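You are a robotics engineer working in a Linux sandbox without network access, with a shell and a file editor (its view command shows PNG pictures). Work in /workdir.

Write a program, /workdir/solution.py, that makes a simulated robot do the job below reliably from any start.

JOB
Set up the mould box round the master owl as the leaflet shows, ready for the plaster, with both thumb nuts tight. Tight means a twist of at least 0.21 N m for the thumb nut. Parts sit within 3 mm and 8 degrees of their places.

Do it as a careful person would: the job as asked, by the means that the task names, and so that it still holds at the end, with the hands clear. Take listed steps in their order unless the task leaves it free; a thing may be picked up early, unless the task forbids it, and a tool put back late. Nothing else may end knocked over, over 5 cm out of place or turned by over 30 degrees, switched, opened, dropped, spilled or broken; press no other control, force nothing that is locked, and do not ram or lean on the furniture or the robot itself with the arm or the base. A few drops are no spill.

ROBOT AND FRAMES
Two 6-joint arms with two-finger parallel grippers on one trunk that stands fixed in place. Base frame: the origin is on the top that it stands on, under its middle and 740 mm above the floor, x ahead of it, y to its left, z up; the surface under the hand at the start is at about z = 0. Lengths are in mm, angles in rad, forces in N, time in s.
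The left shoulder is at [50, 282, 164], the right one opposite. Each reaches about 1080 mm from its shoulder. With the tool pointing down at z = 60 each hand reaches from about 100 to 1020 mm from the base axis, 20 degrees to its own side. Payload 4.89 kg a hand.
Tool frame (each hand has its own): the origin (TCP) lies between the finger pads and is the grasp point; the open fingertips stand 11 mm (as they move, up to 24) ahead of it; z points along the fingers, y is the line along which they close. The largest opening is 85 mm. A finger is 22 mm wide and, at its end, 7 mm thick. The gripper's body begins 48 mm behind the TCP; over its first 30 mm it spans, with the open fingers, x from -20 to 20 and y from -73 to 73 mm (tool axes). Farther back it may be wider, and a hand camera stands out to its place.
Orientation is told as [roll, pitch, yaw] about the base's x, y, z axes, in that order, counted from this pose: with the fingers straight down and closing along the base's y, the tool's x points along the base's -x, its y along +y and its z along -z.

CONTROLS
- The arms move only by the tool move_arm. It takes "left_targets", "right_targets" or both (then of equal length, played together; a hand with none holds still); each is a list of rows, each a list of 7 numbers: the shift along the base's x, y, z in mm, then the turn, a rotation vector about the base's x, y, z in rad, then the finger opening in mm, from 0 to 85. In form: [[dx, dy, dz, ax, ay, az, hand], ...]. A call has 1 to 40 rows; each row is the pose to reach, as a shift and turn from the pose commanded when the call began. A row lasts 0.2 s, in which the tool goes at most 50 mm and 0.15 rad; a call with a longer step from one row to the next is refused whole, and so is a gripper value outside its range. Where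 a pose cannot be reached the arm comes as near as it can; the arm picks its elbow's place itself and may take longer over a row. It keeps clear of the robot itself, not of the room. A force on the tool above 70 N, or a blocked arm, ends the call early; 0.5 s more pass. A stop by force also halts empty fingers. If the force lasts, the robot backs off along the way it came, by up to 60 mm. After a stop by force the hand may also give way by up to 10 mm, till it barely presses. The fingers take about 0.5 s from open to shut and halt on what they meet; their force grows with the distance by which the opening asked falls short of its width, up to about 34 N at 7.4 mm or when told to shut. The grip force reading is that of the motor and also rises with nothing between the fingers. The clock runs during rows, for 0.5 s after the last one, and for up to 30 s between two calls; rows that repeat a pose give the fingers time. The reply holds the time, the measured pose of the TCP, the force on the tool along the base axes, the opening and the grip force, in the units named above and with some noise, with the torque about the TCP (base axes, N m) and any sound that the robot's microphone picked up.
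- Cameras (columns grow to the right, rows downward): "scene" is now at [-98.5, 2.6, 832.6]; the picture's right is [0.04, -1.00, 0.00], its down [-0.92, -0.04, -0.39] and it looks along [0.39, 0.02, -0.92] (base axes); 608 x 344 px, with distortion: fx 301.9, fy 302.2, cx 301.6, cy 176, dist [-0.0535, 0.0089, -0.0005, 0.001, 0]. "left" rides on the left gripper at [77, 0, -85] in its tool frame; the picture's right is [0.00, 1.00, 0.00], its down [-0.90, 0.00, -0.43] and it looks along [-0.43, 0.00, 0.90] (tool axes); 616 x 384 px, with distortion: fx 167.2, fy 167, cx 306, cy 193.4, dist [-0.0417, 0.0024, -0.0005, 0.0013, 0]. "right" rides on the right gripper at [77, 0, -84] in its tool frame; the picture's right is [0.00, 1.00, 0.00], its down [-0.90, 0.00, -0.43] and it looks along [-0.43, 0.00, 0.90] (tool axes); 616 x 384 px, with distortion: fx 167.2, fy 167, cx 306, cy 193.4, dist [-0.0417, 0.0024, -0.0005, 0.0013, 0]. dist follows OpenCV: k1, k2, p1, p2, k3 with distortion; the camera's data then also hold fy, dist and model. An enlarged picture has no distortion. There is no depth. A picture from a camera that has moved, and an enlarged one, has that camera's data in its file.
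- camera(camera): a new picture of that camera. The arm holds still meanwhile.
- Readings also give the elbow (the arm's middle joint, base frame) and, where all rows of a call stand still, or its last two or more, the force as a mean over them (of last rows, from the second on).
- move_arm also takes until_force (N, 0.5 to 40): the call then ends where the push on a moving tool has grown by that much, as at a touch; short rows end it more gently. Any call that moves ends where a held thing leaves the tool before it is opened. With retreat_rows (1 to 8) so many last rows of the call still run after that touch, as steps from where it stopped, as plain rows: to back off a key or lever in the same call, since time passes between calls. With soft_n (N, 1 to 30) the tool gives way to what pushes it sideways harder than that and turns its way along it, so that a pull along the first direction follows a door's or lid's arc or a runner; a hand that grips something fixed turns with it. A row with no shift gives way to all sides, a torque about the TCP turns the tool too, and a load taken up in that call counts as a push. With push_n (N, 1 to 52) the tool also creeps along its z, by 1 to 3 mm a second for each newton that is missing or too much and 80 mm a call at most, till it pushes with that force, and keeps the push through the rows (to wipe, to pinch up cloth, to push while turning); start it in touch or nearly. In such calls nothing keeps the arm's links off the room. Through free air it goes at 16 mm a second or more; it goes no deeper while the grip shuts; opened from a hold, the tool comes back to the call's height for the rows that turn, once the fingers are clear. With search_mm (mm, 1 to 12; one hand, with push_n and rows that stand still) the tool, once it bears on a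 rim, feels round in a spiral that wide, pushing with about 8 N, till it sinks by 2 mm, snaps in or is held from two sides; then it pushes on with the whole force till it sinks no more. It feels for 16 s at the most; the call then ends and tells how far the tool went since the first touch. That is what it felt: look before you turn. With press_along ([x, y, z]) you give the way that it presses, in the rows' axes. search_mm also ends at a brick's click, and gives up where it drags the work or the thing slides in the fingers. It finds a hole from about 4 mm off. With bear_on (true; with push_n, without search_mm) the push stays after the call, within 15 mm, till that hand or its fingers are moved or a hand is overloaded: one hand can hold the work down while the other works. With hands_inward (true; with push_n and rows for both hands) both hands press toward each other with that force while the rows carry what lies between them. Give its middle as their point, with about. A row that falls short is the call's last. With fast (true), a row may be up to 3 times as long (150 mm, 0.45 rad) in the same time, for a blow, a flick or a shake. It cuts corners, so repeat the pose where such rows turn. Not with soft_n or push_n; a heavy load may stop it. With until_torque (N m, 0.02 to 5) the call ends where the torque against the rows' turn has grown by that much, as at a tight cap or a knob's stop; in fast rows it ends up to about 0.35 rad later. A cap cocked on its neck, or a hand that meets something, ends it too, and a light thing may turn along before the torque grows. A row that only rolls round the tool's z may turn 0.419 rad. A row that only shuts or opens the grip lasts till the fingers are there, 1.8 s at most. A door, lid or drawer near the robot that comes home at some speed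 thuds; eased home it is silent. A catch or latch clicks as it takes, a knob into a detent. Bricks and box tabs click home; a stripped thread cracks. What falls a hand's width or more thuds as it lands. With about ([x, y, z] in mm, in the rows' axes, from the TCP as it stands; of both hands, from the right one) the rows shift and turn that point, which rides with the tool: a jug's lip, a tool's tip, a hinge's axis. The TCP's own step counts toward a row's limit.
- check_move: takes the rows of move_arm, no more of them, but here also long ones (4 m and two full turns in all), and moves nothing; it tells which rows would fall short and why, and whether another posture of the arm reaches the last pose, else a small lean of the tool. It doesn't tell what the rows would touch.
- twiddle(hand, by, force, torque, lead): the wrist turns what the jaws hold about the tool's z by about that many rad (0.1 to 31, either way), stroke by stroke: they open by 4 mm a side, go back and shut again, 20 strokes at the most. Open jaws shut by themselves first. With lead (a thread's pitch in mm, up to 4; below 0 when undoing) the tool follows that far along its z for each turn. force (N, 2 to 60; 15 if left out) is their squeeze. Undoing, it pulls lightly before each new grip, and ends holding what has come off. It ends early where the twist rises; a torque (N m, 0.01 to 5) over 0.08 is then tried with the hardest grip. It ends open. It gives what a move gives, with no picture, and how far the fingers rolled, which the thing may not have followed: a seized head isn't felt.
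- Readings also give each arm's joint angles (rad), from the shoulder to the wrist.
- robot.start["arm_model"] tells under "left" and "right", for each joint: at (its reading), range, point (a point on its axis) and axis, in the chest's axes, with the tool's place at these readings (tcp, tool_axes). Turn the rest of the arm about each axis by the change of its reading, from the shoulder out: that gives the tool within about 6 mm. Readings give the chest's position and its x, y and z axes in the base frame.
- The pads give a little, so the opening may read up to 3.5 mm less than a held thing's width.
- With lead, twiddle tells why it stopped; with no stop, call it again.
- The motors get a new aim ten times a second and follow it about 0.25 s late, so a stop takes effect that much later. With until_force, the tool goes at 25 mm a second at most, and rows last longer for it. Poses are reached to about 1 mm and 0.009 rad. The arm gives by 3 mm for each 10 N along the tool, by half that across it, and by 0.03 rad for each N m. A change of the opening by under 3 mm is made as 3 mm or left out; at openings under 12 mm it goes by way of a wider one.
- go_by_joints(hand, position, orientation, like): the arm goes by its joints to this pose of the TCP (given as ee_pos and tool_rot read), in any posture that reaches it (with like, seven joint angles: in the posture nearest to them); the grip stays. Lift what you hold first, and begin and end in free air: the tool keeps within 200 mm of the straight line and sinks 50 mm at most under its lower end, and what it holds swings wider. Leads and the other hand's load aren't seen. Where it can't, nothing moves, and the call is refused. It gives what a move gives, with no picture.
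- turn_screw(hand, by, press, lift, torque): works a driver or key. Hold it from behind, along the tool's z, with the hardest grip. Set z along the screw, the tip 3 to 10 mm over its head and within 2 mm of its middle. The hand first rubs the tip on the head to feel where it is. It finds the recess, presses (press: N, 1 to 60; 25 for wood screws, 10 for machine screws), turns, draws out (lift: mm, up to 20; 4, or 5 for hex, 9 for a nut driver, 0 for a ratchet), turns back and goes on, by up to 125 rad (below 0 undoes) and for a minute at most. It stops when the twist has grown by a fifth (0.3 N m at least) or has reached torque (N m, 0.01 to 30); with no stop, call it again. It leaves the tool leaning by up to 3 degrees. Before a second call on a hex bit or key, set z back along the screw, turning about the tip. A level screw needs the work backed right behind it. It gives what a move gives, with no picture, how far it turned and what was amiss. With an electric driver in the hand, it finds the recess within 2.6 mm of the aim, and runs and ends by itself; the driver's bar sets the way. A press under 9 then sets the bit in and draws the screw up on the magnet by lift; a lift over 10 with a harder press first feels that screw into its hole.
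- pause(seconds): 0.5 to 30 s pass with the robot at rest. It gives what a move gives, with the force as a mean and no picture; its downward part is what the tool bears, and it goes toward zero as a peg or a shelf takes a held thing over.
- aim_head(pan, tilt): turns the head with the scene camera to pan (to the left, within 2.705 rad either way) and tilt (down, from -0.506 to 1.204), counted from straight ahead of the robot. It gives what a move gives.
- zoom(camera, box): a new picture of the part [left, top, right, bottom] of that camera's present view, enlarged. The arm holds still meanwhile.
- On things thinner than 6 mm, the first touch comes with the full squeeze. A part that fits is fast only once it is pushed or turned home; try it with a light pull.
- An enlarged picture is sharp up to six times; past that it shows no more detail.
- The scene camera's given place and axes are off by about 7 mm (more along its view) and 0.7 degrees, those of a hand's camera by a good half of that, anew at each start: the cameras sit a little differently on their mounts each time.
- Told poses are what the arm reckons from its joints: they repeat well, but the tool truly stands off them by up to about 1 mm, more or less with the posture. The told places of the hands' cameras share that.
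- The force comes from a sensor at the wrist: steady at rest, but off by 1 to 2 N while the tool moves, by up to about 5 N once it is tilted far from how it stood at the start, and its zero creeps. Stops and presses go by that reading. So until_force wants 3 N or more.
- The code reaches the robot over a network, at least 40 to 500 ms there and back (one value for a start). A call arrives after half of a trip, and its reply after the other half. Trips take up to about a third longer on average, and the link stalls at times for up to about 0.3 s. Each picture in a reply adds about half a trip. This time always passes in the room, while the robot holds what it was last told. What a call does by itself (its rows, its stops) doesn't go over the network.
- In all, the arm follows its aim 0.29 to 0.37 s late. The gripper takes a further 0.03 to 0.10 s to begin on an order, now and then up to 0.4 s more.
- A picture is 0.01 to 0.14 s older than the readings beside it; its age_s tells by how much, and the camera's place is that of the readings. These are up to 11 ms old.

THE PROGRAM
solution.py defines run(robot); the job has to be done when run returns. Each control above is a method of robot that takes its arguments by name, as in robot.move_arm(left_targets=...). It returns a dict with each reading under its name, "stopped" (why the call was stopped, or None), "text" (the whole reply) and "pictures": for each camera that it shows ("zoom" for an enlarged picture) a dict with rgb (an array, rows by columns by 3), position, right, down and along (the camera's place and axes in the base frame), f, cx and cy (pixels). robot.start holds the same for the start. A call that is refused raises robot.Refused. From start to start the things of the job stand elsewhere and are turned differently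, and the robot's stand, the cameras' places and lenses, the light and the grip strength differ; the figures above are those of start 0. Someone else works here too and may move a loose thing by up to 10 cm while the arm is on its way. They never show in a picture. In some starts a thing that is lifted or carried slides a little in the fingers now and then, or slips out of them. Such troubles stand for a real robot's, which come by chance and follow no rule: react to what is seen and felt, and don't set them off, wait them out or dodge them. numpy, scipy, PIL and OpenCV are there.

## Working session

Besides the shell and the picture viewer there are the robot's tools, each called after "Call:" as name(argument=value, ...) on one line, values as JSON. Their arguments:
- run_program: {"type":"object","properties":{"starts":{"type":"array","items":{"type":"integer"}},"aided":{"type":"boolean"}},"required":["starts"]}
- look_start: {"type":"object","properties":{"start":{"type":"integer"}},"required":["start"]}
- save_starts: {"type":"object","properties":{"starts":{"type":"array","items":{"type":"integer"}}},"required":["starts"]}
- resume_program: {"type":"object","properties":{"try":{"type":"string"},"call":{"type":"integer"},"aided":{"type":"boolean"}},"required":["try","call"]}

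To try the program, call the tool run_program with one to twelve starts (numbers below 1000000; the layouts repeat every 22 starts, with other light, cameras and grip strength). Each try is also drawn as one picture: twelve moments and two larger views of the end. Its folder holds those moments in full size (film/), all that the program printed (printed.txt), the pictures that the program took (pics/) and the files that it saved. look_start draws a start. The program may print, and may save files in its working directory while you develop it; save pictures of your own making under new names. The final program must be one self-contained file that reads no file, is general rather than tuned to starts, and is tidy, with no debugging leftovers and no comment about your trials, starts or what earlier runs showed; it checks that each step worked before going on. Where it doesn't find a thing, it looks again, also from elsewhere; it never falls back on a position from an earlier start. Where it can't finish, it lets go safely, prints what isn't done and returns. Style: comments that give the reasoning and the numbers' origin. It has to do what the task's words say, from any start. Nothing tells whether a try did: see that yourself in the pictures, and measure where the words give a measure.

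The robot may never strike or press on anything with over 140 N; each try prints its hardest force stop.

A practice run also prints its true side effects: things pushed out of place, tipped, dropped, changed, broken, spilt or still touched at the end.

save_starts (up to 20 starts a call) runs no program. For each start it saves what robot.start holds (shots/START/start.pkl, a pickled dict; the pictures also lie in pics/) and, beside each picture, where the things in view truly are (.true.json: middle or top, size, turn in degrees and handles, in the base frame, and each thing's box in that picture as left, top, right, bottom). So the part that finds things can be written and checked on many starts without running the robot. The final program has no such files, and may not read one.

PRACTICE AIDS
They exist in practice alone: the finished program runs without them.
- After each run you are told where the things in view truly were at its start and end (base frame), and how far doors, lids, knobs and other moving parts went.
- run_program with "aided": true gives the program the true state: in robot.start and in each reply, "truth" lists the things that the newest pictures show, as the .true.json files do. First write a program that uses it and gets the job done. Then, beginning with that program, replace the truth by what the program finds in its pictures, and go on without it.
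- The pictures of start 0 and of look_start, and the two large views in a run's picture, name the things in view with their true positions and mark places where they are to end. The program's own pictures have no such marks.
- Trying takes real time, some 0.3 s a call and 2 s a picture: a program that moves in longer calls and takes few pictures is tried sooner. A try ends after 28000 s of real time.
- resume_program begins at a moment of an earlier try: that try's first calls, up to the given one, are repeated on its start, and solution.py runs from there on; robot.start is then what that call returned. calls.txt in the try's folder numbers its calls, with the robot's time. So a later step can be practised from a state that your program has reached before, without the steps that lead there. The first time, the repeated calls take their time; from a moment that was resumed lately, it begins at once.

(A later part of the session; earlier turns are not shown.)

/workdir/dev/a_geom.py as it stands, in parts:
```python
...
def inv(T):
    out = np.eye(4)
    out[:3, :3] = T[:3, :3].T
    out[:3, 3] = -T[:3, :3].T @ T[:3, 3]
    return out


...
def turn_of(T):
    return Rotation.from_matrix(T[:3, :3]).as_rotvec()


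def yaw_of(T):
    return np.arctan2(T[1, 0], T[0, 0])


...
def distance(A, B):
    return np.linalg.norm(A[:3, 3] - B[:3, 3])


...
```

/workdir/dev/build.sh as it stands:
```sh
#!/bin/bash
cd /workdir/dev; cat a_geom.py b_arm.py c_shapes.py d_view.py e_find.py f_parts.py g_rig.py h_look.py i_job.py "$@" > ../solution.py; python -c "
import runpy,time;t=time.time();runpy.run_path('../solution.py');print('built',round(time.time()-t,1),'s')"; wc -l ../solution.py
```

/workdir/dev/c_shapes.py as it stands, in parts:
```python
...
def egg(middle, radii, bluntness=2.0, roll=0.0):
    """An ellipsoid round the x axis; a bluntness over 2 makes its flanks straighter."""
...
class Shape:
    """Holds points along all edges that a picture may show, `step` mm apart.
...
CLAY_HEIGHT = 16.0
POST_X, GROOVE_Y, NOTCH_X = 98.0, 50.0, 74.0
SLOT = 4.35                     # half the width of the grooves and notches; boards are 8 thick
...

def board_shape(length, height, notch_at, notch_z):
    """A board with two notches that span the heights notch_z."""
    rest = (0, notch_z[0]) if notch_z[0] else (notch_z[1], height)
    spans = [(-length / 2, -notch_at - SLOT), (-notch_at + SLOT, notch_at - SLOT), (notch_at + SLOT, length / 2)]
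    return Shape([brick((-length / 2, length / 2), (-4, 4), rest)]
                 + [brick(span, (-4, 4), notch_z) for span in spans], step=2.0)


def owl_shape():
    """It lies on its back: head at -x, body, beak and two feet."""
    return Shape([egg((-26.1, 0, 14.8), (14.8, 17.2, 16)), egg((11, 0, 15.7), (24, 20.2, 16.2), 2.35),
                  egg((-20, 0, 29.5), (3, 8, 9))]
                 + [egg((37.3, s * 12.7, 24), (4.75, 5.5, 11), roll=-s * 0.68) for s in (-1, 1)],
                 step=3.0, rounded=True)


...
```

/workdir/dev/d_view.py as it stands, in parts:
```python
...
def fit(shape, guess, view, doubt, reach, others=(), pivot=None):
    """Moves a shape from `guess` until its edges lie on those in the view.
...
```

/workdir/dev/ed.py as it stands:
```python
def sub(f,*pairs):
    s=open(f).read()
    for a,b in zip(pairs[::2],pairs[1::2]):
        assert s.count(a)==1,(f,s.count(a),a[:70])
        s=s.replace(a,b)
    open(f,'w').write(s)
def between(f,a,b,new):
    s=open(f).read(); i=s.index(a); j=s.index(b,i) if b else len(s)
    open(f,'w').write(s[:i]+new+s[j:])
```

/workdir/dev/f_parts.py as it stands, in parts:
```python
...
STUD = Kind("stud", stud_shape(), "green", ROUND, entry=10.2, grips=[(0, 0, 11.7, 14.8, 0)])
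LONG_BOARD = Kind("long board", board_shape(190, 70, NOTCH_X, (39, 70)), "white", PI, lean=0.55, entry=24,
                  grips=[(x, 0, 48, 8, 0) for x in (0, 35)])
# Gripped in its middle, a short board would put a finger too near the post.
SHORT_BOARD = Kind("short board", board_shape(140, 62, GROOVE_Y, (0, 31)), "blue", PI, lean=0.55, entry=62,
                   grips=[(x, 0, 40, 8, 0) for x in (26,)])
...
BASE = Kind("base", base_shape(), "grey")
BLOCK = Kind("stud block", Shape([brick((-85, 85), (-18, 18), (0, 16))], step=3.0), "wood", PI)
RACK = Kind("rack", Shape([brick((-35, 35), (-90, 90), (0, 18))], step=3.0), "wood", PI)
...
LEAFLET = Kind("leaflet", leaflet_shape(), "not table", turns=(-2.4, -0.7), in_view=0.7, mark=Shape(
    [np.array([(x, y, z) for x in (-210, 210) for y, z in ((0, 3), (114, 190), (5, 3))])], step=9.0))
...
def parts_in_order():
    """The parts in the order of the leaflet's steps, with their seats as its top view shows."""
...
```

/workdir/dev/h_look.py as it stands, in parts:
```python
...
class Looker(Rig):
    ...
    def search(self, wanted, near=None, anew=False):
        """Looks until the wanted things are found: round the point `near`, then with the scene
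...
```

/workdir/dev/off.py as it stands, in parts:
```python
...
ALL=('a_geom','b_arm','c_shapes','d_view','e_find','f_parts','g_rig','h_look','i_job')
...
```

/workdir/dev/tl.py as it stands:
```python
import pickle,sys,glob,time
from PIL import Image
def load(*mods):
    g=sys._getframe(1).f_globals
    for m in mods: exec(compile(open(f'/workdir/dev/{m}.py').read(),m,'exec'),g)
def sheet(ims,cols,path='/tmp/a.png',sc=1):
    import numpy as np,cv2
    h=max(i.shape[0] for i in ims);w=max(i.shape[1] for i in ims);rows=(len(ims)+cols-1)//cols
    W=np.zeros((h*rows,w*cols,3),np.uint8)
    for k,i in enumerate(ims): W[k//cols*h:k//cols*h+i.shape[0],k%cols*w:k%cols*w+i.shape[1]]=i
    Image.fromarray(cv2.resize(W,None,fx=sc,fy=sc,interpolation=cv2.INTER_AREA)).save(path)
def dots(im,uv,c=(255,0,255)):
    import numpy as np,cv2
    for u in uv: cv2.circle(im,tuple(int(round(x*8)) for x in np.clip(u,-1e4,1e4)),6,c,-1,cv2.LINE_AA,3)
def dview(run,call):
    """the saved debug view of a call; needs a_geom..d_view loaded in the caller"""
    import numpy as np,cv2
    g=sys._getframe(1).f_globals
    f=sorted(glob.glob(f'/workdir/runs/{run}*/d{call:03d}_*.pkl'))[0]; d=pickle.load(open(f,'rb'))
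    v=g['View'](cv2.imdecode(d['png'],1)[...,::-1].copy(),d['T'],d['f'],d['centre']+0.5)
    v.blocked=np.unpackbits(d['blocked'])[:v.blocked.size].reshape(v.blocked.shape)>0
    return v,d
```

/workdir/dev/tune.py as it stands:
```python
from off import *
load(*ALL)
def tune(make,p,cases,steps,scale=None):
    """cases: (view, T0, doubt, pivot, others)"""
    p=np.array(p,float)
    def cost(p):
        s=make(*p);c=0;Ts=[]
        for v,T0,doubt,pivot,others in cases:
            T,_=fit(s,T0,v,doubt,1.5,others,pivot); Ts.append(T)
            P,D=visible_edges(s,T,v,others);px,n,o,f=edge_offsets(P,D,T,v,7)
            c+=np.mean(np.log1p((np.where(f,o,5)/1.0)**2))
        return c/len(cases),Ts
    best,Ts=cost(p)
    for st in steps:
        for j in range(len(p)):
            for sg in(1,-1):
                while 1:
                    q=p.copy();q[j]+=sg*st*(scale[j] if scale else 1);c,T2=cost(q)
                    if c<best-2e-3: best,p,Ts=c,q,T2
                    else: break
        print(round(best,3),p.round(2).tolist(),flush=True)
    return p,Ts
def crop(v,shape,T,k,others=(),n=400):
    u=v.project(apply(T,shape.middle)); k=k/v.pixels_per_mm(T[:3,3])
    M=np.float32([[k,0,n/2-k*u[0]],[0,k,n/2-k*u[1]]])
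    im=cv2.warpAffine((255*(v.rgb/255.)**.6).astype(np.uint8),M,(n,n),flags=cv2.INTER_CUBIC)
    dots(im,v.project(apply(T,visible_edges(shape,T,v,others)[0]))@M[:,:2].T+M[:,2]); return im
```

```bash
cd /workdir/dev; cat d_view.py e_find.py
```

```text
# ----------------------------------------------------------------------------
# Pictures, and fitting a shape's edges to them.
# ----------------------------------------------------------------------------

def camera_pose(picture):
    T = np.eye(4)
    T[:3, :3] = Rotation.from_matrix(np.c_[picture["right"], picture["down"], picture["along"]]).as_matrix()
    T[:3, 3] = picture["position"]
    return T


def fill(clouds, size):
    canvas = np.zeros((size[1], size[0]), np.uint8)
    for pixels in clouds:
        cv2.fillConvexPoly(canvas, cv2.convexHull((np.clip(pixels, -3e4, 3e4) * 8).astype(np.int32)), 1, shift=3)
    return canvas


def grown(mask, pixels):
    width = 2 * int(round(pixels)) + 1
    return cv2.dilate(mask.astype(np.uint8), cv2.getStructuringElement(cv2.MORPH_ELLIPSE, (width, width))) > 0


class View:
    """A picture without distortion, with its camera's pose."""

    def __init__(self, rgb, T, f, centre):
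        # The told centre counts from the picture's corner; pixel indices count from a pixel's middle.
        self.rgb, self.T, self.f, self.centre = rgb, T, f, np.array(centre) - 0.5
        self.size = np.array(rgb.shape[1::-1])
        self.smooth = cv2.GaussianBlur(rgb.astype(np.float32), (0, 0), 0.7)
        # Most pixels lie on plain faces, so the median step between them is the grain.
        grain = np.median(np.linalg.norm(self.smooth[::3, 2:] - self.smooth[::3, :-2], axis=2))
        self.faintest_edge = max(5.0, 2.2 * grain)
        self.blocked = np.zeros(rgb.shape[:2], bool)    # where the robot itself is in the picture

    @property
    def eye(self):
        return self.T[:3, 3]

    def project(self, points):
        c = apply(inv(self.T), points)
        return c[..., :2] / np.maximum(c[..., 2:], 1.0) * self.f + self.centre

    def on_level(self, pixels, z):
        """Where the sight lines of these pixels meet the height z (far off if they do not)."""
        flat_rays = (np.asarray(pixels, float) - self.centre) / self.f
        rays = np.concatenate([flat_rays, np.ones_like(flat_rays[..., :1])], -1) @ self.T[:3, :3].T
        return self.eye + rays * (z - self.eye[2]) / np.minimum(rays[..., 2:], -1e-3)

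    def pixels_per_mm(self, point):
        return self.f / max(apply(inv(self.T), point)[2], 1.0)

    def inside(self, pixels, border=0.0):
        return ((pixels > border) & (pixels < self.size - 1 - border)).all(-1)

    def at(self, mask, points):
        """The mask's value where these points appear; False outside the picture."""
        pixels = self.project(points)
        column, row = np.clip(pixels.round().astype(int), 0, self.size - 1).T
        return mask[row, column] & self.inside(pixels, 3)

    def outline(self, pieces):
        """The mask of the pixels that these convex pieces cover."""
        clouds = []
        for piece in pieces:
            depth = apply(inv(self.T), piece)[:, 2:] - 10       # what is nearer than 10 mm is cut off
            ahead = depth[:, 0] > 0
            a, b = depth[ahead, None], depth[~ahead]
            cuts = (piece[~ahead] * a - piece[ahead, None] * b) / (a - b)
            if ahead.any():
                clouds.append(self.project(np.vstack([piece[ahead], cuts.reshape(-1, 3)])))
        return fill(clouds, self.size) > 0

    def edges_near(self, pixels, along, reach):
        """For each pixel, the offset across `along` to the likeliest edge within reach."""
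        across = np.c_[-along[:, 1], along[:, 0]]
        steps = np.arange(-int(reach) - 2, int(reach) + 3)
        grid = pixels[:, None] + steps[:, None] * across[:, None]
        strips = [(grid + k * along[:, None]).astype(np.float32) for k in (-1.5, 0, 1.5)]
        colour = sum(cv2.remap(self.smooth, s[..., 0], s[..., 1], cv2.INTER_LINEAR,
                               borderMode=cv2.BORDER_REPLICATE) for s in strips) / 3
        rise = np.linalg.norm(colour[:, 2:] - colour[:, :-2], axis=2)
        before, here, after, steps = rise[:, :-2], rise[:, 1:-1], rise[:, 2:], steps[2:-2]
        peak = (here >= before) & (here >= after) & (here > self.faintest_edge)
        # The square root keeps a glaring edge from outbidding a fair one that is nearer.
        merit = peak * np.sqrt(here) * np.exp(-(steps / reach) ** 2)
        at = np.arange(len(pixels)), merit.argmax(1)
        bend = np.minimum(before[at] - 2 * here[at] + after[at], -1e-6)
        offset = steps[at[1]] + np.clip(0.5 * (before[at] - after[at]) / bend, -0.5, 0.5)
        return across, offset, peak[at]


def visible_edges(shape, T, view, others):
    """The shape's edge points that this view can show; `others` are (shape, pose) in the way."""
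    points, ways = shape.edges_seen_from(apply(inv(T), view.eye))
    world = apply(T, points)
    # Edges at the table drown in their own shadow.
    keep = view.at(~view.blocked, world) & (world[:, 2] > 2.5)
    for other, at in others:
        index = np.nonzero(keep)[0]
        keep[index] = ~other.hides(apply(inv(at), world[index]), apply(inv(at), view.eye), 0.8)
    return points[keep], ways[keep]


def edge_offsets(points, ways, T, view, reach):
    pixels = view.project(apply(T, points))
    along = unit(view.project(apply(T, points + 0.2 * ways)) - pixels)
    return (pixels, *view.edges_near(pixels, along, reach))


def fit(shape, guess, view, doubt, reach, others=(), pivot=None):
    """Moves a shape from `guess` until its edges lie on those in the view.
    doubt: how far the guess may be off in the six ways of the frame `pivot` (mm, rad).
    reach: how far to look for edges at first (mm).
    Returns the pose and the share of its visible edges that the picture bears out."""
    middle = apply(guess, shape.middle)
    pivot = pose(middle) if pivot is None else pivot
    scale = view.pixels_per_mm(middle)
    firmness = np.diag(1 / np.array(doubt, float) ** 2)
    change, T = np.zeros(6), guess
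    for i, pixels_off in enumerate(np.geomspace(max(reach * scale, 3), 2.5, 7)):
        if i % 3 == 0:
            points, ways = visible_edges(shape, T, view, others)
        if len(points) < 20:
            return T, 0.0
        pixels, across, offset, found = edge_offsets(points, ways, T, view, pixels_off)
        target = (pixels * across).sum(1) + offset
        # Neighbouring points err alike: all together count as 30 measurements good to 0.15 mm.
        trust = 30 / len(points) / max(0.15 * scale, 0.4) ** 2
        for _ in range(3):
            world = apply(T, points)
            c = apply(inv(view.T), world)
            miss = target - (view.project(world) * across).sum(1)
            slope = np.c_[across, -(across * c[:, :2]).sum(1) / c[:, 2]] * view.f / c[:, 2:]
            slope = slope @ view.T[:3, :3].T @ pivot[:3, :3]
            J = np.c_[slope, np.cross(apply(inv(pivot), world), slope)]
            weight = trust * found / (1 + (miss / max(pixels_off / 3.5, 0.7)) ** 2)
            change += np.linalg.solve(J.T * weight @ J + firmness, J.T @ (weight * miss) - firmness @ change)
            T = pivot @ pose(change[:3], change[3:]) @ inv(pivot) @ guess
    # The shapes are true to about 0.4 mm, and an edge is placed to about a pixel.
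    near = max(1.2, 0.4 * scale)
    _, _, offset, found = edge_offsets(points, ways, T, view, near + 1)
    return T, float(np.mean(found & (np.abs(offset) < near)))


def best_fit(shape, guesses, view, doubt, reach, others=(), pivot=None):
    """Tries the guesses, the likeliest first, until one fits beyond doubt. A later one has to fit clearly better."""
    best = guesses[0], 0.0
    for guess in guesses:
        T, edges = fit(shape, guess, view, doubt, reach, others, pivot)
        best = (T, edges) if edges > best[1] + 0.06 else best
        if best[1] > 0.85:
            break
    return best

# ----------------------------------------------------------------------------
# Finding things: blobs of a thing's colour, matched by outline, confirmed by edges.
# ----------------------------------------------------------------------------

class Colours:
    """A view's colours as log(R/G) and log(G/B), counted from the table's own, which
    cancels the camera's cast; and its brightness over that of the table nearby."""

    def __init__(self, view, free):
        log = np.log(view.smooth + 4)
        tint = -np.diff(log, axis=2)
        sample, centre = tint[::3, ::3][free[::3, ::3]], np.array([0.09, 0.22])     # beige
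        for radius in (0.18, 0.1, 0.06):
            near = sample[np.linalg.norm(sample - centre, axis=1) < radius]
            centre = np.median(near, axis=0) if len(near) > 200 else centre
        self.red, self.yellow = np.moveaxis(tint - centre, 2, 0)
        self.table = np.hypot(self.red, self.yellow) < 0.09
        weight = (self.table & free)[::8, ::8].astype(np.float32) + 1e-4
        blur = 8 * max(view.pixels_per_mm(view.on_level(view.size / 2, 0)), 1)      # 64 mm, wider than a shadow
        level = cv2.GaussianBlur(weight * log[::8, ::8, 1], (0, 0), blur) / cv2.GaussianBlur(weight, (0, 0), blur)
        self.light = np.exp(log[..., 1] - cv2.resize(level, tuple(view.size)))
        self.grey = (np.abs(self.red + 0.1) < 0.17) & (self.yellow < -0.07) & (self.yellow > -0.42)


# Each limit lies midway between the colour clusters that the things form.
COLOUR = {
    "green": lambda c: (c.red < -0.28) & (c.yellow > -0.1),
    "yellow": lambda c: (c.yellow > 0.33) & (c.red < 0.45 * c.yellow),
    "clay": lambda c: (c.red > 0.2) & (c.yellow > 0.17 * c.red) & (c.yellow < 1.3 * c.red),
    "red": lambda c: (c.red > 0.27) & (c.yellow < 0.25 * c.red),
    "blue": lambda c: (c.red + c.yellow < -0.36) & (c.yellow < -0.1),
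    "wood": lambda c: (c.red > 0.03) & (c.red < 0.25) & (c.yellow > 0.07) & (c.yellow < 0.4),
    "white": lambda c: c.grey & (c.light > 0.62),
    "black": lambda c: (c.red < 0.08) & (c.red > -0.3) & (c.yellow < 0) & (c.light < 0.55 + 0.2 * c.grey),
    "grey": lambda c: c.grey & (c.yellow < -0.11),
    "not table": lambda c: ~c.table,
}


def slide(shape, poses, view, votes, way, size):
    """Slides the shape's outline in each pose over the view, by up to `way` pixels, at a scale
    that makes its radius `size` pixels. A pixel votes 1 if it has the thing's colour, -1 if not
    and 0 if it is hidden. The poses share their middle. Returns (merit, best pose) for each."""
    middle = apply(poses[0], shape.middle)
    pixel, shrink = view.project(middle), size / (shape.radius * view.pixels_per_mm(middle))
    edge = int(1.5 * size)
    half = np.round(np.multiply(way, shrink)).astype(int) + edge
    window = cv2.warpAffine(votes, np.c_[np.eye(2) * shrink, half - pixel * shrink], tuple(2 * half + 1))
    matches = []
    for T in poses:
        clouds = [(view.project(apply(T, piece)) - pixel) * shrink + edge for piece in shape.pieces]
        body = fill(clouds, (2 * edge + 1,) * 2)
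        stencil = (1.4 * body - 0.4 * grown(body, size / 10)).astype(np.float32)
        _, most, _, corner = cv2.minMaxLoc(cv2.matchTemplate(window, stencil, cv2.TM_CCORR))
        end = view.on_level(pixel + (np.add(corner, edge) - half) / shrink, middle[2])
        matches.append((most / max(body.sum(), 1), shifted(T, end - middle)))
    return matches


def turned(T, about, yaws):
    """The pose turned about the upright through one of its own points."""
    x, y, _ = apply(T, about)
    return [flat(x, y, yaw) @ flat(-x, -y) @ T for yaw in yaws]


def guesses(kind, rest, view, votes, blob):
    """The two likeliest poses for a blob: the best, and the best that faces the other way."""
    shape, (left, top, width, height) = kind.mark, blob
    middle = apply(rest, shape.middle)
    start = view.on_level((left + width / 2, top + height / 2), middle[2])
    radius = shape.radius * view.pixels_per_mm(start)
    step = PI / 24                          # moves the rim by 3 of the 22 pixels in the radius
    poses = turned(shifted(rest, start - middle), shape.middle, np.arange(*kind.turns, step))
    matches = sorted(slide(shape, poses, view, votes, (width / 2 + radius / 2, height / 2 + radius / 2), 22),
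                     key=lambda match: -match[0])
    best = [matches[0][1]]
    best += [T for _, T in matches if angle(T, best[0]) > PI / 2][:1]
    fine = np.linspace(-step, step, 9)
    return [max(slide(shape, turned(T, shape.middle, fine), view, votes, (radius / 4,) * 2, 55),
                key=lambda match: match[0])[1] for T in best]


def quality_of(kind, T, edges, view, coloured, free):
    """0 unless enough of the thing is in view, has its colour, stands out from what is
    round it and shows its edges; 1 if all that is wholly so."""
    shown = min(view.at(free, apply(T, kind.mark.points)).mean() / kind.in_view, 1)
    if shown < 0.4 or edges < 0.45:
        return 0.0
    body = view.outline([apply(T, piece) for piece in kind.mark.pieces])
    rim = grown(body, 4 * view.pixels_per_mm(T[:3, 3])) & ~body
    cover, spill = ((coloured & free & area).sum() / max((free & area).sum(), 1) for area in (body, rim))
    return (cover > 0.55 and spill < 0.45) * shown * (cover - spill + 2 * edges) / 3


LEVEL = (1e-3, 1e-5, 1e-5)      # doubt about the height and tilt of a thing that rests on the table


def spot(kinds, most, view, colours, free, others, level=LEVEL):
    """Up to `most` things of these kinds, which share a colour, in the `free` pixels of a view,
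    as (quality, kind, pose), the best first. Their pixels are taken out of `free`."""
    coloured = COLOUR[kinds[0].colour](colours)
    found, count = [], -1
    while count < len(found) < most:        # things that touch form one blob, so look again
        count, trials = len(found), []
        votes = cv2.blur(np.where(free, np.where(coloured, 1, -1), 0).astype(np.float32), (3, 3))
        for *blob, area in cv2.connectedComponentsWithStats((votes > 0.3).astype(np.uint8))[2][1:]:
            scale = view.pixels_per_mm(view.on_level(np.add(blob[:2], np.divide(blob[2:], 2)), 0))
            if area < 0.12 * (kinds[0].mark.radius * scale) ** 2:
                continue
            for kind, rest in [(kind, rest) for kind in kinds for rest in kind.rests]:
                reach = 1.5 + 0.03 * kind.shape.radius
                for guess in guesses(kind, rest, view, votes, blob):
                    T, edges = fit(kind.shape, guess, view, (reach, reach, *level, 0.1), reach, others)
                    trials.append((quality_of(kind, T, edges, view, coloured, free), edges, kind, T))
        for quality, edges, kind, T in sorted(trials, key=lambda trial: -trial[0]):
            if quality > 0.5 and len(found) < most and quality_of(kind, T, edges, view, coloured, free) > 0.8 * quality:
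                found.append((quality, kind, T))
                body = view.outline([apply(T, piece) for piece in kind.shape.pieces])
                free &= ~grown(body, 2 * view.pixels_per_mm(T[:3, 3]))
    return found
```

```bash
cd /workdir/dev; time python u8.py short '[(140,62,4.0,50,4.35,31,0.01,0.01),(140,62,4.1,50,4.35,31,1.5,2),(140,61.6,4.1,50,4.35,31,1.5,2)]'; python u8.py long '[(190,70,4.0,74,4.35,31,0.01,0.01),(190,70,4.1,74,4.35,31,1.5,2),(190,70.3,4.1,74,4.35,31,1.5,2)]'
```

```text
(140, 62, 4.0, 50, 4.35, 31, 0.01, 0.01) 14 x,z,pitch,e [  0.57   0.64 -14.29   0.99] [0.47 0.28 5.33 0.01]
(140, 62, 4.1, 50, 4.35, 31, 1.5, 2) 14 x,z,pitch,e [-0.12 -0.17 -0.82  1.  ] [0.32 0.2  4.16 0.01]
(140, 61.6, 4.1, 50, 4.35, 31, 1.5, 2) 14 x,z,pitch,e [-0.22  0.11  1.18  1.  ] [0.33 0.2  4.21 0.  ]
(190, 70, 4.0, 74, 4.35, 31, 0.01, 0.01) 14 x,z,pitch,e [ 0.71  0.37 -9.79  0.97] [0.52 0.66 6.4  0.01]
(190, 70, 4.1, 74, 4.35, 31, 1.5, 2) 14 x,z,pitch,e [ 0.26  0.2  -1.42  0.99] [0.35 0.18 2.24 0.01]
(190, 70.3, 4.1, 74, 4.35, 31, 1.5, 2) 14 x,z,pitch,e [ 0.3  -0.04 -2.02  0.99] [0.35 0.18 2.4  0.01]
real	0m3.510s
user	0m5.270s
sys	0m0.287s
```

```bash
cd /workdir/dev; cat > /tmp/p.py <<'EOF'
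from ed import *
between('c_shapes.py', 'def board_shape(', 'def owl_shape():', '''def board_shape(length, height, notch_at, notches_up):
    """A board with two notches whose mouths flare. Its outline is given as (x, depth from the notched edge)."""
    end, inner, outer = length / 2, notch_at - SLOT, notch_at + SLOT
    outlines = [[(x, depth) for x in (-end, end) for depth in (NOTCH_DEPTH, height)],
                [(s * x, depth) for s in (-1, 1) for x, depth in ((inner, NOTCH_DEPTH), (inner, 2), (inner - 1.5, 0))]]
    tooth = [(outer, NOTCH_DEPTH), (outer, 2), (outer + 1.5, 0), (end, 0), (end, NOTCH_DEPTH)]
    outlines += [[(s * x, depth) for x, depth in tooth] for s in (-1, 1)]
    return Shape([np.array([(x, y, height - depth if notches_up else depth) for x, depth in outline for y in (-4.1, 4.1)])
                  for outline in outlines], step=2.0)


''')
sub('c_shapes.py', 'POST_X, GROOVE_Y, NOTCH_X = 98.0, 50.0, 74.0', 'POST_X, GROOVE_Y, NOTCH_X, NOTCH_DEPTH = 98.0, 50.0, 74.0, 31.0')
sub('f_parts.py', 'board_shape(190, 70, NOTCH_X, (39, 70))', 'board_shape(190, 70, NOTCH_X, True)', 'board_shape(140, 62, GROOVE_Y, (0, 31))', 'board_shape(140, 62, GROOVE_Y, False)')
EOF
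cat ed.py; PYTHONPATH=. python /tmp/p.py; grep -n "def board_shape" -A14 c_shapes.py; ls ../runs | tr '\n' ' '; grep -l -i "slipped" ../runs/*/printed.txt ../runs/*/log.txt 2>/dev/null; cat slides.py
```

```text
def sub(f,*pairs):
    s=open(f).read()
    for a,b in zip(pairs[::2],pairs[1::2]):
        assert s.count(a)==1,(f,s.count(a),a[:70])
        s=s.replace(a,b)
    open(f,'w').write(s)
def between(f,a,b,new):
    s=open(f).read(); i=s.index(a); j=s.index(b,i) if b else len(s)
    open(f,'w').write(s[:i]+new+s[j:])
143:def board_shape(length, height, notch_at, notches_up):
144-    """A board with two notches whose mouths flare. Its outline is given as (x, depth from the notched edge)."""
145-    end, inner, outer = length / 2, notch_at - SLOT, notch_at + SLOT
146-    outlines = [[(x, depth) for x in (-end, end) for depth in (NOTCH_DEPTH, height)],
147-                [(s * x, depth) for s in (-1, 1) for x, depth in ((inner, NOTCH_DEPTH), (inner, 2), (inner - 1.5, 0))]]
148-    tooth = [(outer, NOTCH_DEPTH), (outer, 2), (outer + 1.5, 0), (end, 0), (end, NOTCH_DEPTH)]
149-    outlines += [[(s * x, depth) for x, depth in tooth] for s in (-1, 1)]
150-    return Shape([np.array([(x, y, height - depth if notches_up else depth) for x, depth in outline for y in (-4.1, 4.1)])
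151-                  for outline in outlines], step=2.0)
152-
153-
154-def owl_shape():
155-    """It lies on its back: head at -x, body, beak and two feet."""
156-    return Shape([egg((-26.1, 0, 14.8), (14.8, 17.2, 16)), egg((11, 0, 15.7), (24, 20.2, 16.2), 2.35),
157-                  egg((-20, 0, 29.5), (3, 8, 9))]
001_start0 003_start0 004_start0 005_start0 006_start0 007_start0 007_start1 007_start10 007_start11 007_start2 007_start3 007_start4 007_start5 007_start6 007_start7 007_start8 007_start9 008_start0 009_start0 010_start0 011_start0 012_start0 013_start0 014_start3 015_start1 015_start2 015_start4 015_start5 016_start5 017_start5 018_start6 018_start7 018_start8 018_start9 019_start0 020_start10 020_start11 020_start6 020_start7 ../runs/010_start0/printed.txt
../runs/015_start1/printed.txt
../runs/015_start2/printed.txt
../runs/010_start0/log.txt
../runs/015_start1/log.txt
../runs/015_start2/log.txt
import sys,glob,re
for f in sorted(sum([glob.glob(f'/workdir/runs/{r}*/log.txt') for r in sys.argv[1:]],[])):
    name=''
    for l in open(f):
        if ' plan ' in l: name=' '.join(l.split('[')[1].split()[4:])
        m=re.search(r'held \((.*?) \| (.*?)\) e (\S+)',l)
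        if m:
            t=[float(x) for x in m[1].split()];r=[float(x) for x in m[2].split()]
            if max(map(abs,t))>1.6 or max(map(abs,r))>25 or float(m[3])<.6: print(f.split('/')[3],l.split()[0],name,t,r,m[3])
```

```bash
cd /workdir/dev; grep -n -i -B12 -A6 "slipped" ../runs/010_start0/log.txt | cut -c1-220 | head -60; python slides.py 014 017 018 019 020; sed -n 1,200p ../runs/010_start0/calls.txt | cut -c1-160 | grep -n "" | sed -n 60,100p
```

```text
1-[90 0s] plan 0.1s 2 owl [ 356. -112.    0.] ('right', 'lean', 0.0, 'open', 55.2, 'park', [-0.45, 1.6])
2-[93 126s]   sight owl (-1.04 1.69 0.00 | 0 0 -16) q 0.64
3-[93 126s] plan 0.1s 2 owl [ 354. -113.    0.] ('right', 'lean', 0.0, 'open', 55.2, 'park', [-0.45, 1.6])
4-[95 131s]      move_arm {'until_force': 5} z 33.20 F [0.1, -0.2, 0.7] M [0.04, 0.02, 0.03] w 55.6 | 
5-[96 133s]   grip 40.7 33.5 [-0.6, -0.8, 1.0]
6-[97 134s]      move_arm {} z 103.70 F [-0.7, 0.2, -0.5] M [-0.04, -0.09, -0.01] w 4.4 | stopped in row 3 (right hand): the held thing left the tool
7:[97 134s] TROUBLE the owl slipped out of the hand
8-[97 134s] look_at [ 353.27 -112.15    0.  ]
9-[99 136s] survey 0.2s found [('owl', 360, -99)] missing []
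10-[99 136s] plan 0.1s 2 owl [360. -99.   0.] ('right', 'lean', 0.0, 'open', 55.2, 'park', [-0.45, 1.6])
11-[101 138s]   sight owl (-0.07 0.08 0.00 | 0 0 5) q 0.65
12-[101 138s] plan 0.1s 2 owl [360. -99.   0.] ('right', 'lean', 0.0, 'open', 55.2, 'park', [-0.45, 1.6])
13-[103 143s]      move_arm {'until_force': 5} z 33.00 F [-0.3, 0.2, 0.3] M [-0.03, -0.06, -0.01] w 54.8 | 
014_start3 [269 10 short board [1.62, -0.03, 0.04] [5.0, 5.0, -1.0] 0.97
014_start3 [330 13 claw [-1.04, -0.5, 0.8] [1.0, 27.0, -0.0] 0.86
018_start7 [100 1 clay half [2.5, -0.33, 2.34] [0.0, 31.0, -20.0] 0.90
018_start7 [121 2 owl [-0.23, -0.18, -0.96] [5.0, 38.0, 1.0] 0.68
018_start8 [105 1 clay half [0.58, 0.27, 0.71] [0.0, -52.0, -14.0] 0.98
018_start8 [168 3 plug [4.13, -0.15, 0.07] [-3.0, -37.0, -2.0] 0.99
018_start8 [336 10 short board [1.32, 1.1, 0.45] [-0.0, -46.0, 0.0] 1.00
018_start8 [358 11 short board [1.22, 1.08, 0.07] [-0.0, -27.0, 1.0] 1.00
018_start8 [384 12 claw [-0.06, 0.21, 0.54] [-0.0, -37.0, -2.0] 0.99
018_start9 [125 2 owl [2.64, -0.13, -0.81] [-0.0, 2.0, 3.0] 0.74
018_start9 [367 12 claw [-2.03, -0.16, 0.83] [1.0, -4.0, -4.0] 0.97
020_start10 [104 1 clay half [0.14, 0.09, 0.1] [1.0, -63.0, -12.0] 0.99
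020_start10 [152 3 plug [-1.68, 0.39, 0.13] [2.0, -2.0, -20.0] 0.94
020_start11 [201 4 stud [1.69, -1.39, 0.08] [1.0, 6.0, -1.0] 0.91
020_start6 [140 2 owl [0.61, -0.96, -0.73] [-0.0, 43.0, -12.0] 0.79
020_start6 [394 12 claw [-0.6, 0.06, 0.09] [-0.0, 30.0, 1.0] 0.99
020_start7 [116 2 owl [-0.15, -0.48, -0.57] [2.0, 38.0, 3.0] 0.69
020_start7 [162 4 stud [1.99, -0.63, 0.63] [0.0, 5.0, -1.0] 0.93
020_start7 [254 8 long board [-1.7, 0.39, -0.59] [-1.0, -58.0, 1.0] 0.93
020_start7 [257 8 long board [-0.8, 0.12, -0.09] [-0.0, 51.0, -2.0] 1.00
020_start7 [348 12 claw [-1.24, -0.31, 5.33] [1.0, 47.0, 4.0] 0.94
60:60 80.5 s move_arm
61:61 80.7 s zoom
62:62 80.9 s zoom
63:63 82.2 s move_arm
64:64 82.3 s zoom
65:65 82.6 s zoom
66:66 83.8 s move_arm
67:67 85.6 s move_arm
68:68 86.7 s move_arm
69:69 88.1 s move_arm
70:70 88.2 s zoom
71:71 88.5 s zoom
72:72 92.8 s move_arm
73:73 92.9 s zoom
74:74 94.6 s move_arm
75:75 98.4 s move_arm
76:76 99.5 s move_arm
77:77 100.8 s move_arm
78:78 104.9 s move_arm
79:79 105.0 s zoom
80:80 105.5 s zoom
81:81 106.7 s move_arm
82:82 106.8 s zoom
83:83 107.1 s zoom
84:84 108.3 s move_arm
85:85 109.4 s move_arm
86:86 114.9 s move_arm
87:87 116.0 s move_arm
88:88 117.5 s move_arm
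89:89 117.6 s zoom
90:90 117.9 s zoom
91:91 123.3 s move_arm
92:92 125.8 s move_arm
93:93 126.0 s zoom
94:94 127.6 s move_arm
95:95 131.3 s move_arm
96:96 133.1 s move_arm
97:97 134.3 s move_arm
98:98 135.8 s move_arm
99:99 135.9 s zoom
100:100 137.7 s move_arm
```

```bash
cd /workdir/dev; grep -h "CHECK " ../runs/01[4789]*/log.txt ../runs/020*/log.txt | python -c "
import sys,re,numpy as np,collections
D=collections.defaultdict(list)
for l in sys.stdin:
    m=re.search(r'CHECK (\d+) (.*?) (True|False|None) \((.*?) \| (.*?)\) e (\S+)',l)
    if m: D[m[2]].append((np.linalg.norm([float(x) for x in m[4].split()]),np.linalg.norm([float(x) for x in m[5].split()]),float(m[6]),m[3]!='True'))
for k,v in D.items():
    v=np.array(v); print(k,len(v),'dist mean %.2f max %.2f | ang mean %.0f max %.0f | e min %.2f | fails %d'%(v[:,0].mean(),v[:,0].max(),v[:,1].mean(),v[:,1].max(),v[:,2].min(),v[:,3].sum()))
"; grep -h "CHECK 2 owl" ../runs/01[4789]*/log.txt ../runs/020*/log.txt; cat ../runs/020_start7/printed.txt | tail -8; ls ../runs/020_start7 | grep -v "^d[0-9]" | head -40
```

```text
clay half 17 dist mean 0.48 max 0.84 | ang mean 5 max 13 | e min 0.96 | fails 0
owl 8 dist mean 1.51 max 2.14 | ang mean 29 max 49 | e min 0.69 | fails 0
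plug 8 dist mean 0.98 max 1.64 | ang mean 15 max 33 | e min 0.92 | fails 0
stud 32 dist mean 1.12 max 1.40 | ang mean 4 max 23 | e min 0.92 | fails 0
long board 16 dist mean 0.98 max 1.55 | ang mean 11 max 23 | e min 0.96 | fails 0
short board 16 dist mean 1.04 max 1.79 | ang mean 15 max 28 | e min 0.97 | fails 0
claw 16 dist mean 0.91 max 1.66 | ang mean 13 max 20 | e min 0.87 | fails 0
thumb nut 11 dist mean 0.41 max 0.55 | ang mean 4 max 8 | e min 0.77 | fails 0
[103 151s] CHECK 2 owl True (0.43 0.05 0.69 | 8 5 -17) e 0.78
[130 162s] CHECK 2 owl True (0.57 -0.80 1.57 | -12 40 16) e 0.70
[137 206s] CHECK 2 owl True (-0.06 1.15 0.79 | 1 5 -2) e 0.78
[134 175s] CHECK 2 owl True (0.12 -0.27 1.38 | 23 1 -3) e 0.70
[138 169s] CHECK 2 owl True (0.27 0.17 1.22 | 23 -1 0) e 0.76
[166 226s] CHECK 2 owl True (-0.88 1.20 1.54 | 19 -2 11) e 0.73
[149 180s] CHECK 2 owl True (-0.31 1.02 1.20 | 15 39 -14) e 0.75
[125 159s] CHECK 2 owl True (-0.42 -0.46 1.44 | -21 42 -14) e 0.69
Trying again: there is no room for the arm at its goal.
Trying again: there is no room for the arm at its goal.
Trying again: there is no room for the arm at its goal.
Trying again: there is no room for the arm at its goal.
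Stopped: there is no room for the arm at its goal.
Not in place: thumb nut.
[449] END 966 s xxxxxxxxxxxxxxx.
calls.txt
film
film.png
log.txt
pics
printed.txt
solution.py
state_058.pkl
state_083.pkl
state_104.pkl
state_125.pkl
state_148.pkl
state_171.pkl
state_198.pkl
state_219.pkl
state_240.pkl
state_263.pkl
state_286.pkl
state_308.pkl
state_330.pkl
state_357.pkl
state_384.pkl
state_417.pkl
state_440.pkl
state_441.pkl
```

```bash
cd /workdir; ls runs/020_start6/film | head -30; ls runs/020_start6/pics | head -5; ls runs/020_start6 | grep -v "^d[0-9]\|state_"; cat dev/tune.py; cat dev/off.py; ls runs/020_start6 | grep -i owl; du -sh runs; df -h /workdir | tail -1
```

```text
00_0s.png
01_35s.png
02_63s.png
03_97s.png
04_145s.png
05_181s.png
06_257s.png
07_322s.png
08_444s.png
09_676s.png
10_813s.png
11_923s.png
000_left.json
000_left.png
000_right.json
000_right.png
000_scene.json
calls.txt
film
film.png
log.txt
pics
printed.txt
solution.py
from off import *
load(*ALL)
def tune(make,p,cases,steps,scale=None):
    """cases: (view, T0, doubt, pivot, others)"""
    p=np.array(p,float)
    def cost(p):
        s=make(*p);c=0;Ts=[]
        for v,T0,doubt,pivot,others in cases:
            T,_=fit(s,T0,v,doubt,1.5,others,pivot); Ts.append(T)
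            P,D=visible_edges(s,T,v,others);px,n,o,f=edge_offsets(P,D,T,v,7)
            c+=np.mean(np.log1p((np.where(f,o,5)/1.0)**2))
        return c/len(cases),Ts
    best,Ts=cost(p)
    for st in steps:
        for j in range(len(p)):
            for sg in(1,-1):
                while 1:
                    q=p.copy();q[j]+=sg*st*(scale[j] if scale else 1);c,T2=cost(q)
                    if c<best-2e-3: best,p,Ts=c,q,T2
                    else: break
        print(round(best,3),p.round(2).tolist(),flush=True)
    return p,Ts
def crop(v,shape,T,k,others=(),n=400):
    u=v.project(apply(T,shape.middle)); k=k/v.pixels_per_mm(T[:3,3])
    M=np.float32([[k,0,n/2-k*u[0]],[0,k,n/2-k*u[1]]])
    im=cv2.warpAffine((255*(v.rgb/255.)**.6).astype(np.uint8),M,(n,n),flags=cv2.INTER_CUBIC)
    dots(im,v.project(apply(T,visible_edges(shape,T,v,others)[0]))@M[:,:2].T+M[:,2]); return im
from tl import *
import numpy as np
def job_from(run,call,g):
    S=pickle.load(open(sorted(glob.glob(f'/workdir/runs/{run}*/state_{call:03d}.pkl'))[0],'rb'))
    class R: start=pickle.load(open('/workdir/shots/0/start.pkl','rb')); Refused=KeyError
    J=g['Job'](R()); vars(J).update(S['job'])
    for h,a in J.arms.items(): vars(a).update(S['arms'][h])
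    for t,v in zip(J.things,S['things']): vars(t).update(v,host=v.get('host') and J.things[v['host']])
    return J
ALL=('a_geom','b_arm','c_shapes','d_view','e_find','f_parts','g_rig','h_look','i_job')
np.set_printoptions(precision=2,suppress=True,linewidth=170)
def layout(s,g):
    class R: start=pickle.load(open(f'/workdir/shots/{s}/start.pkl','rb')); Refused=KeyError
    J=g['Job'](R()); L=pickle.load(open(f'/workdir/dev/lay_{s}.pkl','rb')); J.set_table(*L['table'])
    for t,T in zip(J.things,L['T']): t.T=T
    return J
def replay(run,g,first=2):
    """a Job whose robot replays the scene pictures of a run from call `first` on"""
    import json
    d=sorted(glob.glob(f'/workdir/runs/{run}*'))[0]; s=int(d.split('start')[-1])%22
    def pic(n,name):
        p=json.load(open(f'{d}/pics/{n:03d}_{name}.json')); p['rgb']=np.array(Image.open(f'{d}/pics/{n:03d}_{name}.png').convert('RGB')); return p
    class R:
        start=pickle.load(open(f'/workdir/shots/{s if s<12 else 0}/start.pkl','rb')); Refused=KeyError; n=first
        def aim_head(self,**k): return {}
        def camera(self,**k): return dict(pictures=dict(scene=pic(first,'scene')))
        def zoom(self,**k): self.n+=1; return dict(pictures=dict(zoom=pic(self.n,'zoom')))
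    return g['Job'](R())
d131_sight_owl.jpg
d131_sight_owl.pkl
d140_held_owl.jpg
d140_held_owl.pkl
d143_held_owl.jpg
d143_held_owl.pkl
d149_check_owl.jpg
d149_check_owl.pkl
1.7G	runs
/dev/vda        252G  3.1G   79G   4% /
```

```bash
cd /workdir/dev; cat sh.py; python sh.py 020_start6 2 1.0 '*owl*.jpg'
```

```text
from tl import *
import numpy as np,cv2,os
run=sorted(glob.glob(f'/workdir/runs/{sys.argv[1]}*'))[0];cols=int(sys.argv[2]);sc=float(sys.argv[3])
fs=[f for p in sys.argv[4:] for f in sorted(glob.glob(f'{run}/{p}')) if f[-3:] in('jpg','png')]
ims=[]
for f in fs:
    im=np.array(Image.open(f).convert('RGB'))
    if im.shape[1]>700 and len(fs)>1: im=cv2.resize(im,(616,int(616*im.shape[0]/im.shape[1])),interpolation=cv2.INTER_AREA)
    cv2.putText(im,os.path.basename(f)[:-4],(4,16),0,.6,(255,255,0),2);ims.append(im)
sheet(ims,cols,sc=sc);print(len(ims))
4
```

View /tmp/a.png

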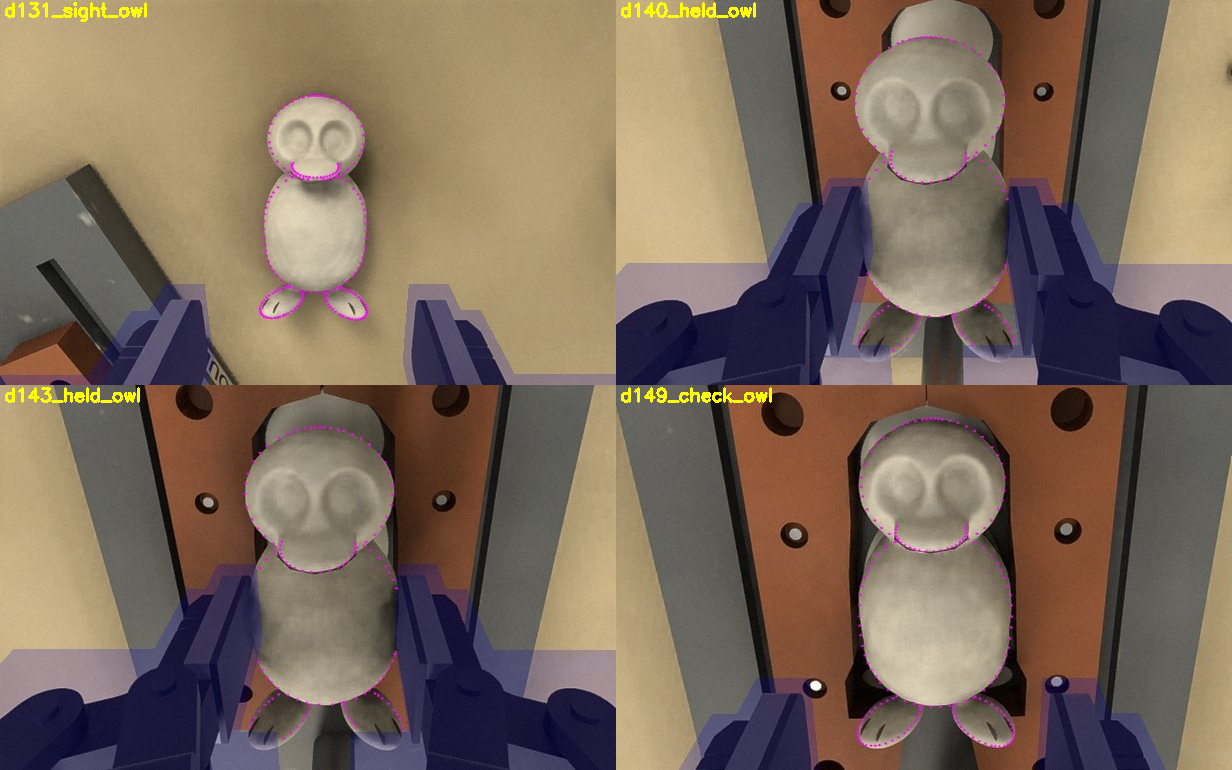

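```bash
cd /workdir/dev; cat > u9.py <<'EOF'
from tune import *
P=parts_in_order()
kinds=[LEAFLET,BASE,RACK,BLOCK]+[p.kind for p in P]
def owl(hx,hz,ha,hb,hc,bx,bz,ba,bb,bc,bl,kx,kz,ka,kb,kc,fx,fy,fz,fa,fb,fc,fr):
    return Shape([egg((hx,0,hz),(ha,hb,hc)),egg((bx,0,bz),(ba,bb,bc),bl),egg((kx,0,kz),(ka,kb,kc))]+[egg((fx,s*fy,fz),(fa,fb,fc),roll=-s*fr) for s in(-1,1)],step=3.0,rounded=True)
p0=[-26.1,14.8,14.8,17.2,16,11,15.7,24,20.2,16.2,2.35,-20,29.5,3,8,9,37.3,12.7,24,4.75,5.5,11,.68]
def cases(pat):
    out=[]
    for f in sorted(glob.glob(f'../runs/0[12]*/d*_{pat}*.pkl')):
        if f.split('/')[2]<'017': continue
        v,d=dview(f.split('/')[2],int(f.split('/')[3][1:4])); base=d['things'][1][1]; i=6
        T=d['things'][i][1]
        if T is None: continue
        others=[(kinds[j].shape,t[1]) for j,t in enumerate(d['things']) if j!=i and t[1] is not None and distance(t[1],T)<120]
        if pat[0]=='c':
            seat=base@P[2].seat; out.append((v,seat,(1.5,1.5,0.1,0.02,0.005,0.03),seat,others))
        else: out.append((v,T,(2,2,0.05,0.02,0.005,0.05),T,others))
    return out
C,S=cases('check_owl'),cases('sight_owl'); print(len(C),len(S))
def bias(p):
    s=owl(*p)
    for name,cs in(('seat',C),('table',S)):
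        out=[]
        for v,seat,_,_,o in cs:
            T,e=fit(s,seat,v,(1.5,1.5,1.0,.03,.03,.03),2.5,o,seat); D=inv(seat)@T; out.append((*D[:3,3],*turn_of(D)*1000,e))
        print(name,np.mean(out,0),np.std(out,0))
if len(sys.argv)>1:
    for p in eval(sys.argv[1]): bias(p)
else:
    bias(p0)
    p,_=tune(owl,p0,C+S[:8],(.5,.2),[1,2,1,1,2,1,2,1,1,2,.2,2,2,2,2,2,1,1,2,1,1,1,.1]); bias(p)
EOF
time python u9.py
```

```text
7 9
seat [-0.1   0.32  1.29  8.79 17.82 -2.01  0.73] [ 0.44  0.74  0.23 15.26 20.17  8.84  0.04]
table [ 0.04 -0.01  0.7  -2.16  2.4  -0.86  0.7 ] [ 0.62  0.2   0.4  10.63 25.73  1.93  0.04]
0.919 [-26.6, 14.8, 14.8, 17.7, 16.0, 10.0, 15.7, 25.5, 20.2, 14.2, 2.35, -20.0, 29.5, 4.0, 8.0, 9.0, 37.8, 12.7, 24.0, 4.75, 5.5, 11.0, 0.68]
0.656 [-25.8, 15.6, 15.2, 17.7, 15.6, 10.2, 15.7, 25.5, 20.2, 14.2, 2.35, -19.6, 29.5, 4.0, 8.4, 9.0, 37.6, 12.5, 24.4, 5.15, 5.9, 11.0, 0.72]
seat [-0.12  0.09 -0.02 -1.1   0.97 -3.24  0.89] [ 0.82  0.69  0.21  2.84 10.31  9.85  0.03]
table [-0.23 -0.03 -1.02 -0.16 -2.62  1.65  0.83] [0.28 0.12 0.51 3.52 9.32 3.31 0.04]
real	1m4.085s
user	1m10.783s
sys	0m0.305s
```

```bash
cd /workdir/dev; sed -i 's/^p0=.*/p0=[-25.8, 15.6, 15.2, 17.7, 15.6, 10.2, 15.7, 25.5, 20.2, 14.2, 2.35, -19.6, 29.5, 4.0, 8.4, 9.0, 37.6, 12.5, 24.4, 5.15, 5.9, 11.0, 0.72]/; s/(.5,.2),\[1,2/(.3,.3,.15),[1,2/' u9.py; time python u9.py
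```

```text
7 9
seat [-0.12  0.09 -0.02 -1.1   0.97 -3.24  0.89] [ 0.82  0.69  0.21  2.84 10.31  9.85  0.03]
table [-0.23 -0.03 -1.02 -0.16 -2.62  1.65  0.83] [0.28 0.12 0.51 3.52 9.32 3.31 0.04]
0.627 [-25.5, 15.6, 15.5, 17.7, 15.6, 10.2, 15.7, 25.8, 20.2, 14.2, 2.35, -19.6, 29.5, 4.0, 8.4, 9.0, 37.6, 12.5, 24.4, 5.15, 5.6, 11.0, 0.72]
0.611 [-25.5, 15.6, 15.5, 17.7, 15.6, 10.2, 15.7, 25.5, 20.2, 14.2, 2.41, -19.6, 29.5, 4.0, 8.4, 9.0, 37.6, 12.5, 24.4, 5.15, 5.6, 11.0, 0.72]
0.601 [-25.5, 15.6, 15.5, 17.7, 15.6, 10.2, 15.7, 25.5, 20.2, 14.2, 2.41, -19.6, 29.5, 4.0, 8.4, 9.0, 37.6, 12.35, 24.4, 5.15, 5.75, 11.0, 0.72]
seat [-0.02  0.1   0.17 -1.17 -0.19 -3.57  0.9 ] [ 0.71  0.69  0.18  3.   11.7   9.54  0.04]
table [-0.18 -0.04 -0.88 -1.54 -3.42  0.92  0.86] [ 0.29  0.14  0.62  4.32 10.19  3.43  0.03]
real	1m13.707s
user	1m23.676s
sys	0m0.203s
```

```bash
cd /workdir/dev; cat > /tmp/p.py <<'EOF'
from ed import *
between('c_shapes.py', '    return Shape([egg((-26.1', 'def plug_shape', '''    return Shape([egg((-25.5, 0, 15.6), (15.5, 17.7, 15.6)), egg((10.2, 0, 15.7), (25.5, 20.2, 14.2), 2.4),
                  egg((-19.6, 0, 29.5), (4, 8.4, 9))]
                 + [egg((37.6, s * 12.4, 24.4), (5.2, 5.7, 11), roll=-s * 0.72) for s in (-1, 1)],
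                 step=3.0, rounded=True)


''')
EOF
PYTHONPATH=. python /tmp/p.py; cat mklay.py; cat > /tmp/q.py <<'EOF'
from off import *
load(*ALL)
for s in range(12):
    L=pickle.load(open(f'/workdir/dev/lay_{s}.pkl','rb'))
    f=lambda T:(int(T[0,3]),int(T[1,3]),int(np.degrees(yaw_of(T))))
    print(s,L['table'].ravel().round(),'leaflet',f(L['T'][0]),'base',f(L['T'][1]),'rack',f(L['T'][2]),'block',f(L['T'][3]))
EOF
PYTHONPATH=. python /tmp/q.py; ls ../shots
```

```text
from off import *
load(*ALL)
NAMES={'register stud':STUD,'clamp claw':CLAW,'thumb nut':NUT,'master owl':OWL,'pouring plug':PLUG}
for s in range(12):
    S=pickle.load(open(f'../runs/007_start{s}/survey.pkl','rb'))
    class R:
        start=pickle.load(open(f'/workdir/shots/{s}/start.pkl','rb')); Refused=KeyError; n=0
        def aim_head(self,**k): return {}
        def camera(self,**k): return dict(pictures=dict(scene=S['wide']))
        def zoom(self,**k): self.n+=1; return dict(pictures=dict(zoom=S['zooms'][(self.n-1)%9]))
    J=Job(R()); J.first_look()
    truth={(t['name'],*t['centre']):t for t in S['truth']}
    for f in glob.glob(f'/workdir/shots/{s}/pics/*.true.json'):
        import json; truth.update({(t['name'],*t['centre']):t for t in json.load(open(f))['things']})
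    b=[t for t in truth.values() if t['name']=='mould base'][0]
    tb=flat(*b['centre'][:2],np.radians(b['yaw'])); J.align_scene(tb,flat(0,0,PI*(angle(tb,J.base.T)>1.5)))
    miss=[t.kind.name for t in J.missing()]
    for t in truth.values():
        if t['name'] in NAMES and not any(p.T is not None and p.kind is NAMES[t['name']] and np.hypot(*(p.T[:2,3]-t['centre'][:2]))<15 for p in J.parts):
            p=next((p for p in J.missing() if p.kind is NAMES[t['name']]),None)
            if p: p.T=flat(*t['centre'][:2],np.radians(t['yaw']))
    print(s,'missing',miss,'still',[t.kind.name for t in J.missing()],J.table.round().ravel(),'base',J.base.T[:2,3].round(),b['yaw'])
    pickle.dump(dict(table=J.table,T=[t.T for t in J.things]),open(f'lay_{s}.pkl','wb'))
0
1
10
11
2
3
4
5
6
7
8
9Traceback (most recent call last):
  File "/tmp/q.py", line 2, in <module>
    load(*ALL)
    ~~~~^^^^^^
  File "/workdir/dev/tl.py", line 5, in load
    for m in mods: exec(compile(open(f'/workdir/dev/{m}.py').read(),m,'exec'),g)
                   ~~~~^^^^^^^^^^^^^^^^^^^^^^^^^^^^^^^^^^^^^^^^^^^^^^^^^^^^^^^^^
  File "a_geom", line 5, in <module>
    f=lambda T:(int(T[0,3]),int(T[1,3]),int(np.degrees(yaw_of(T))))
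    ^^^^^^
ModuleNotFoundError: No module named 'cv2'
```

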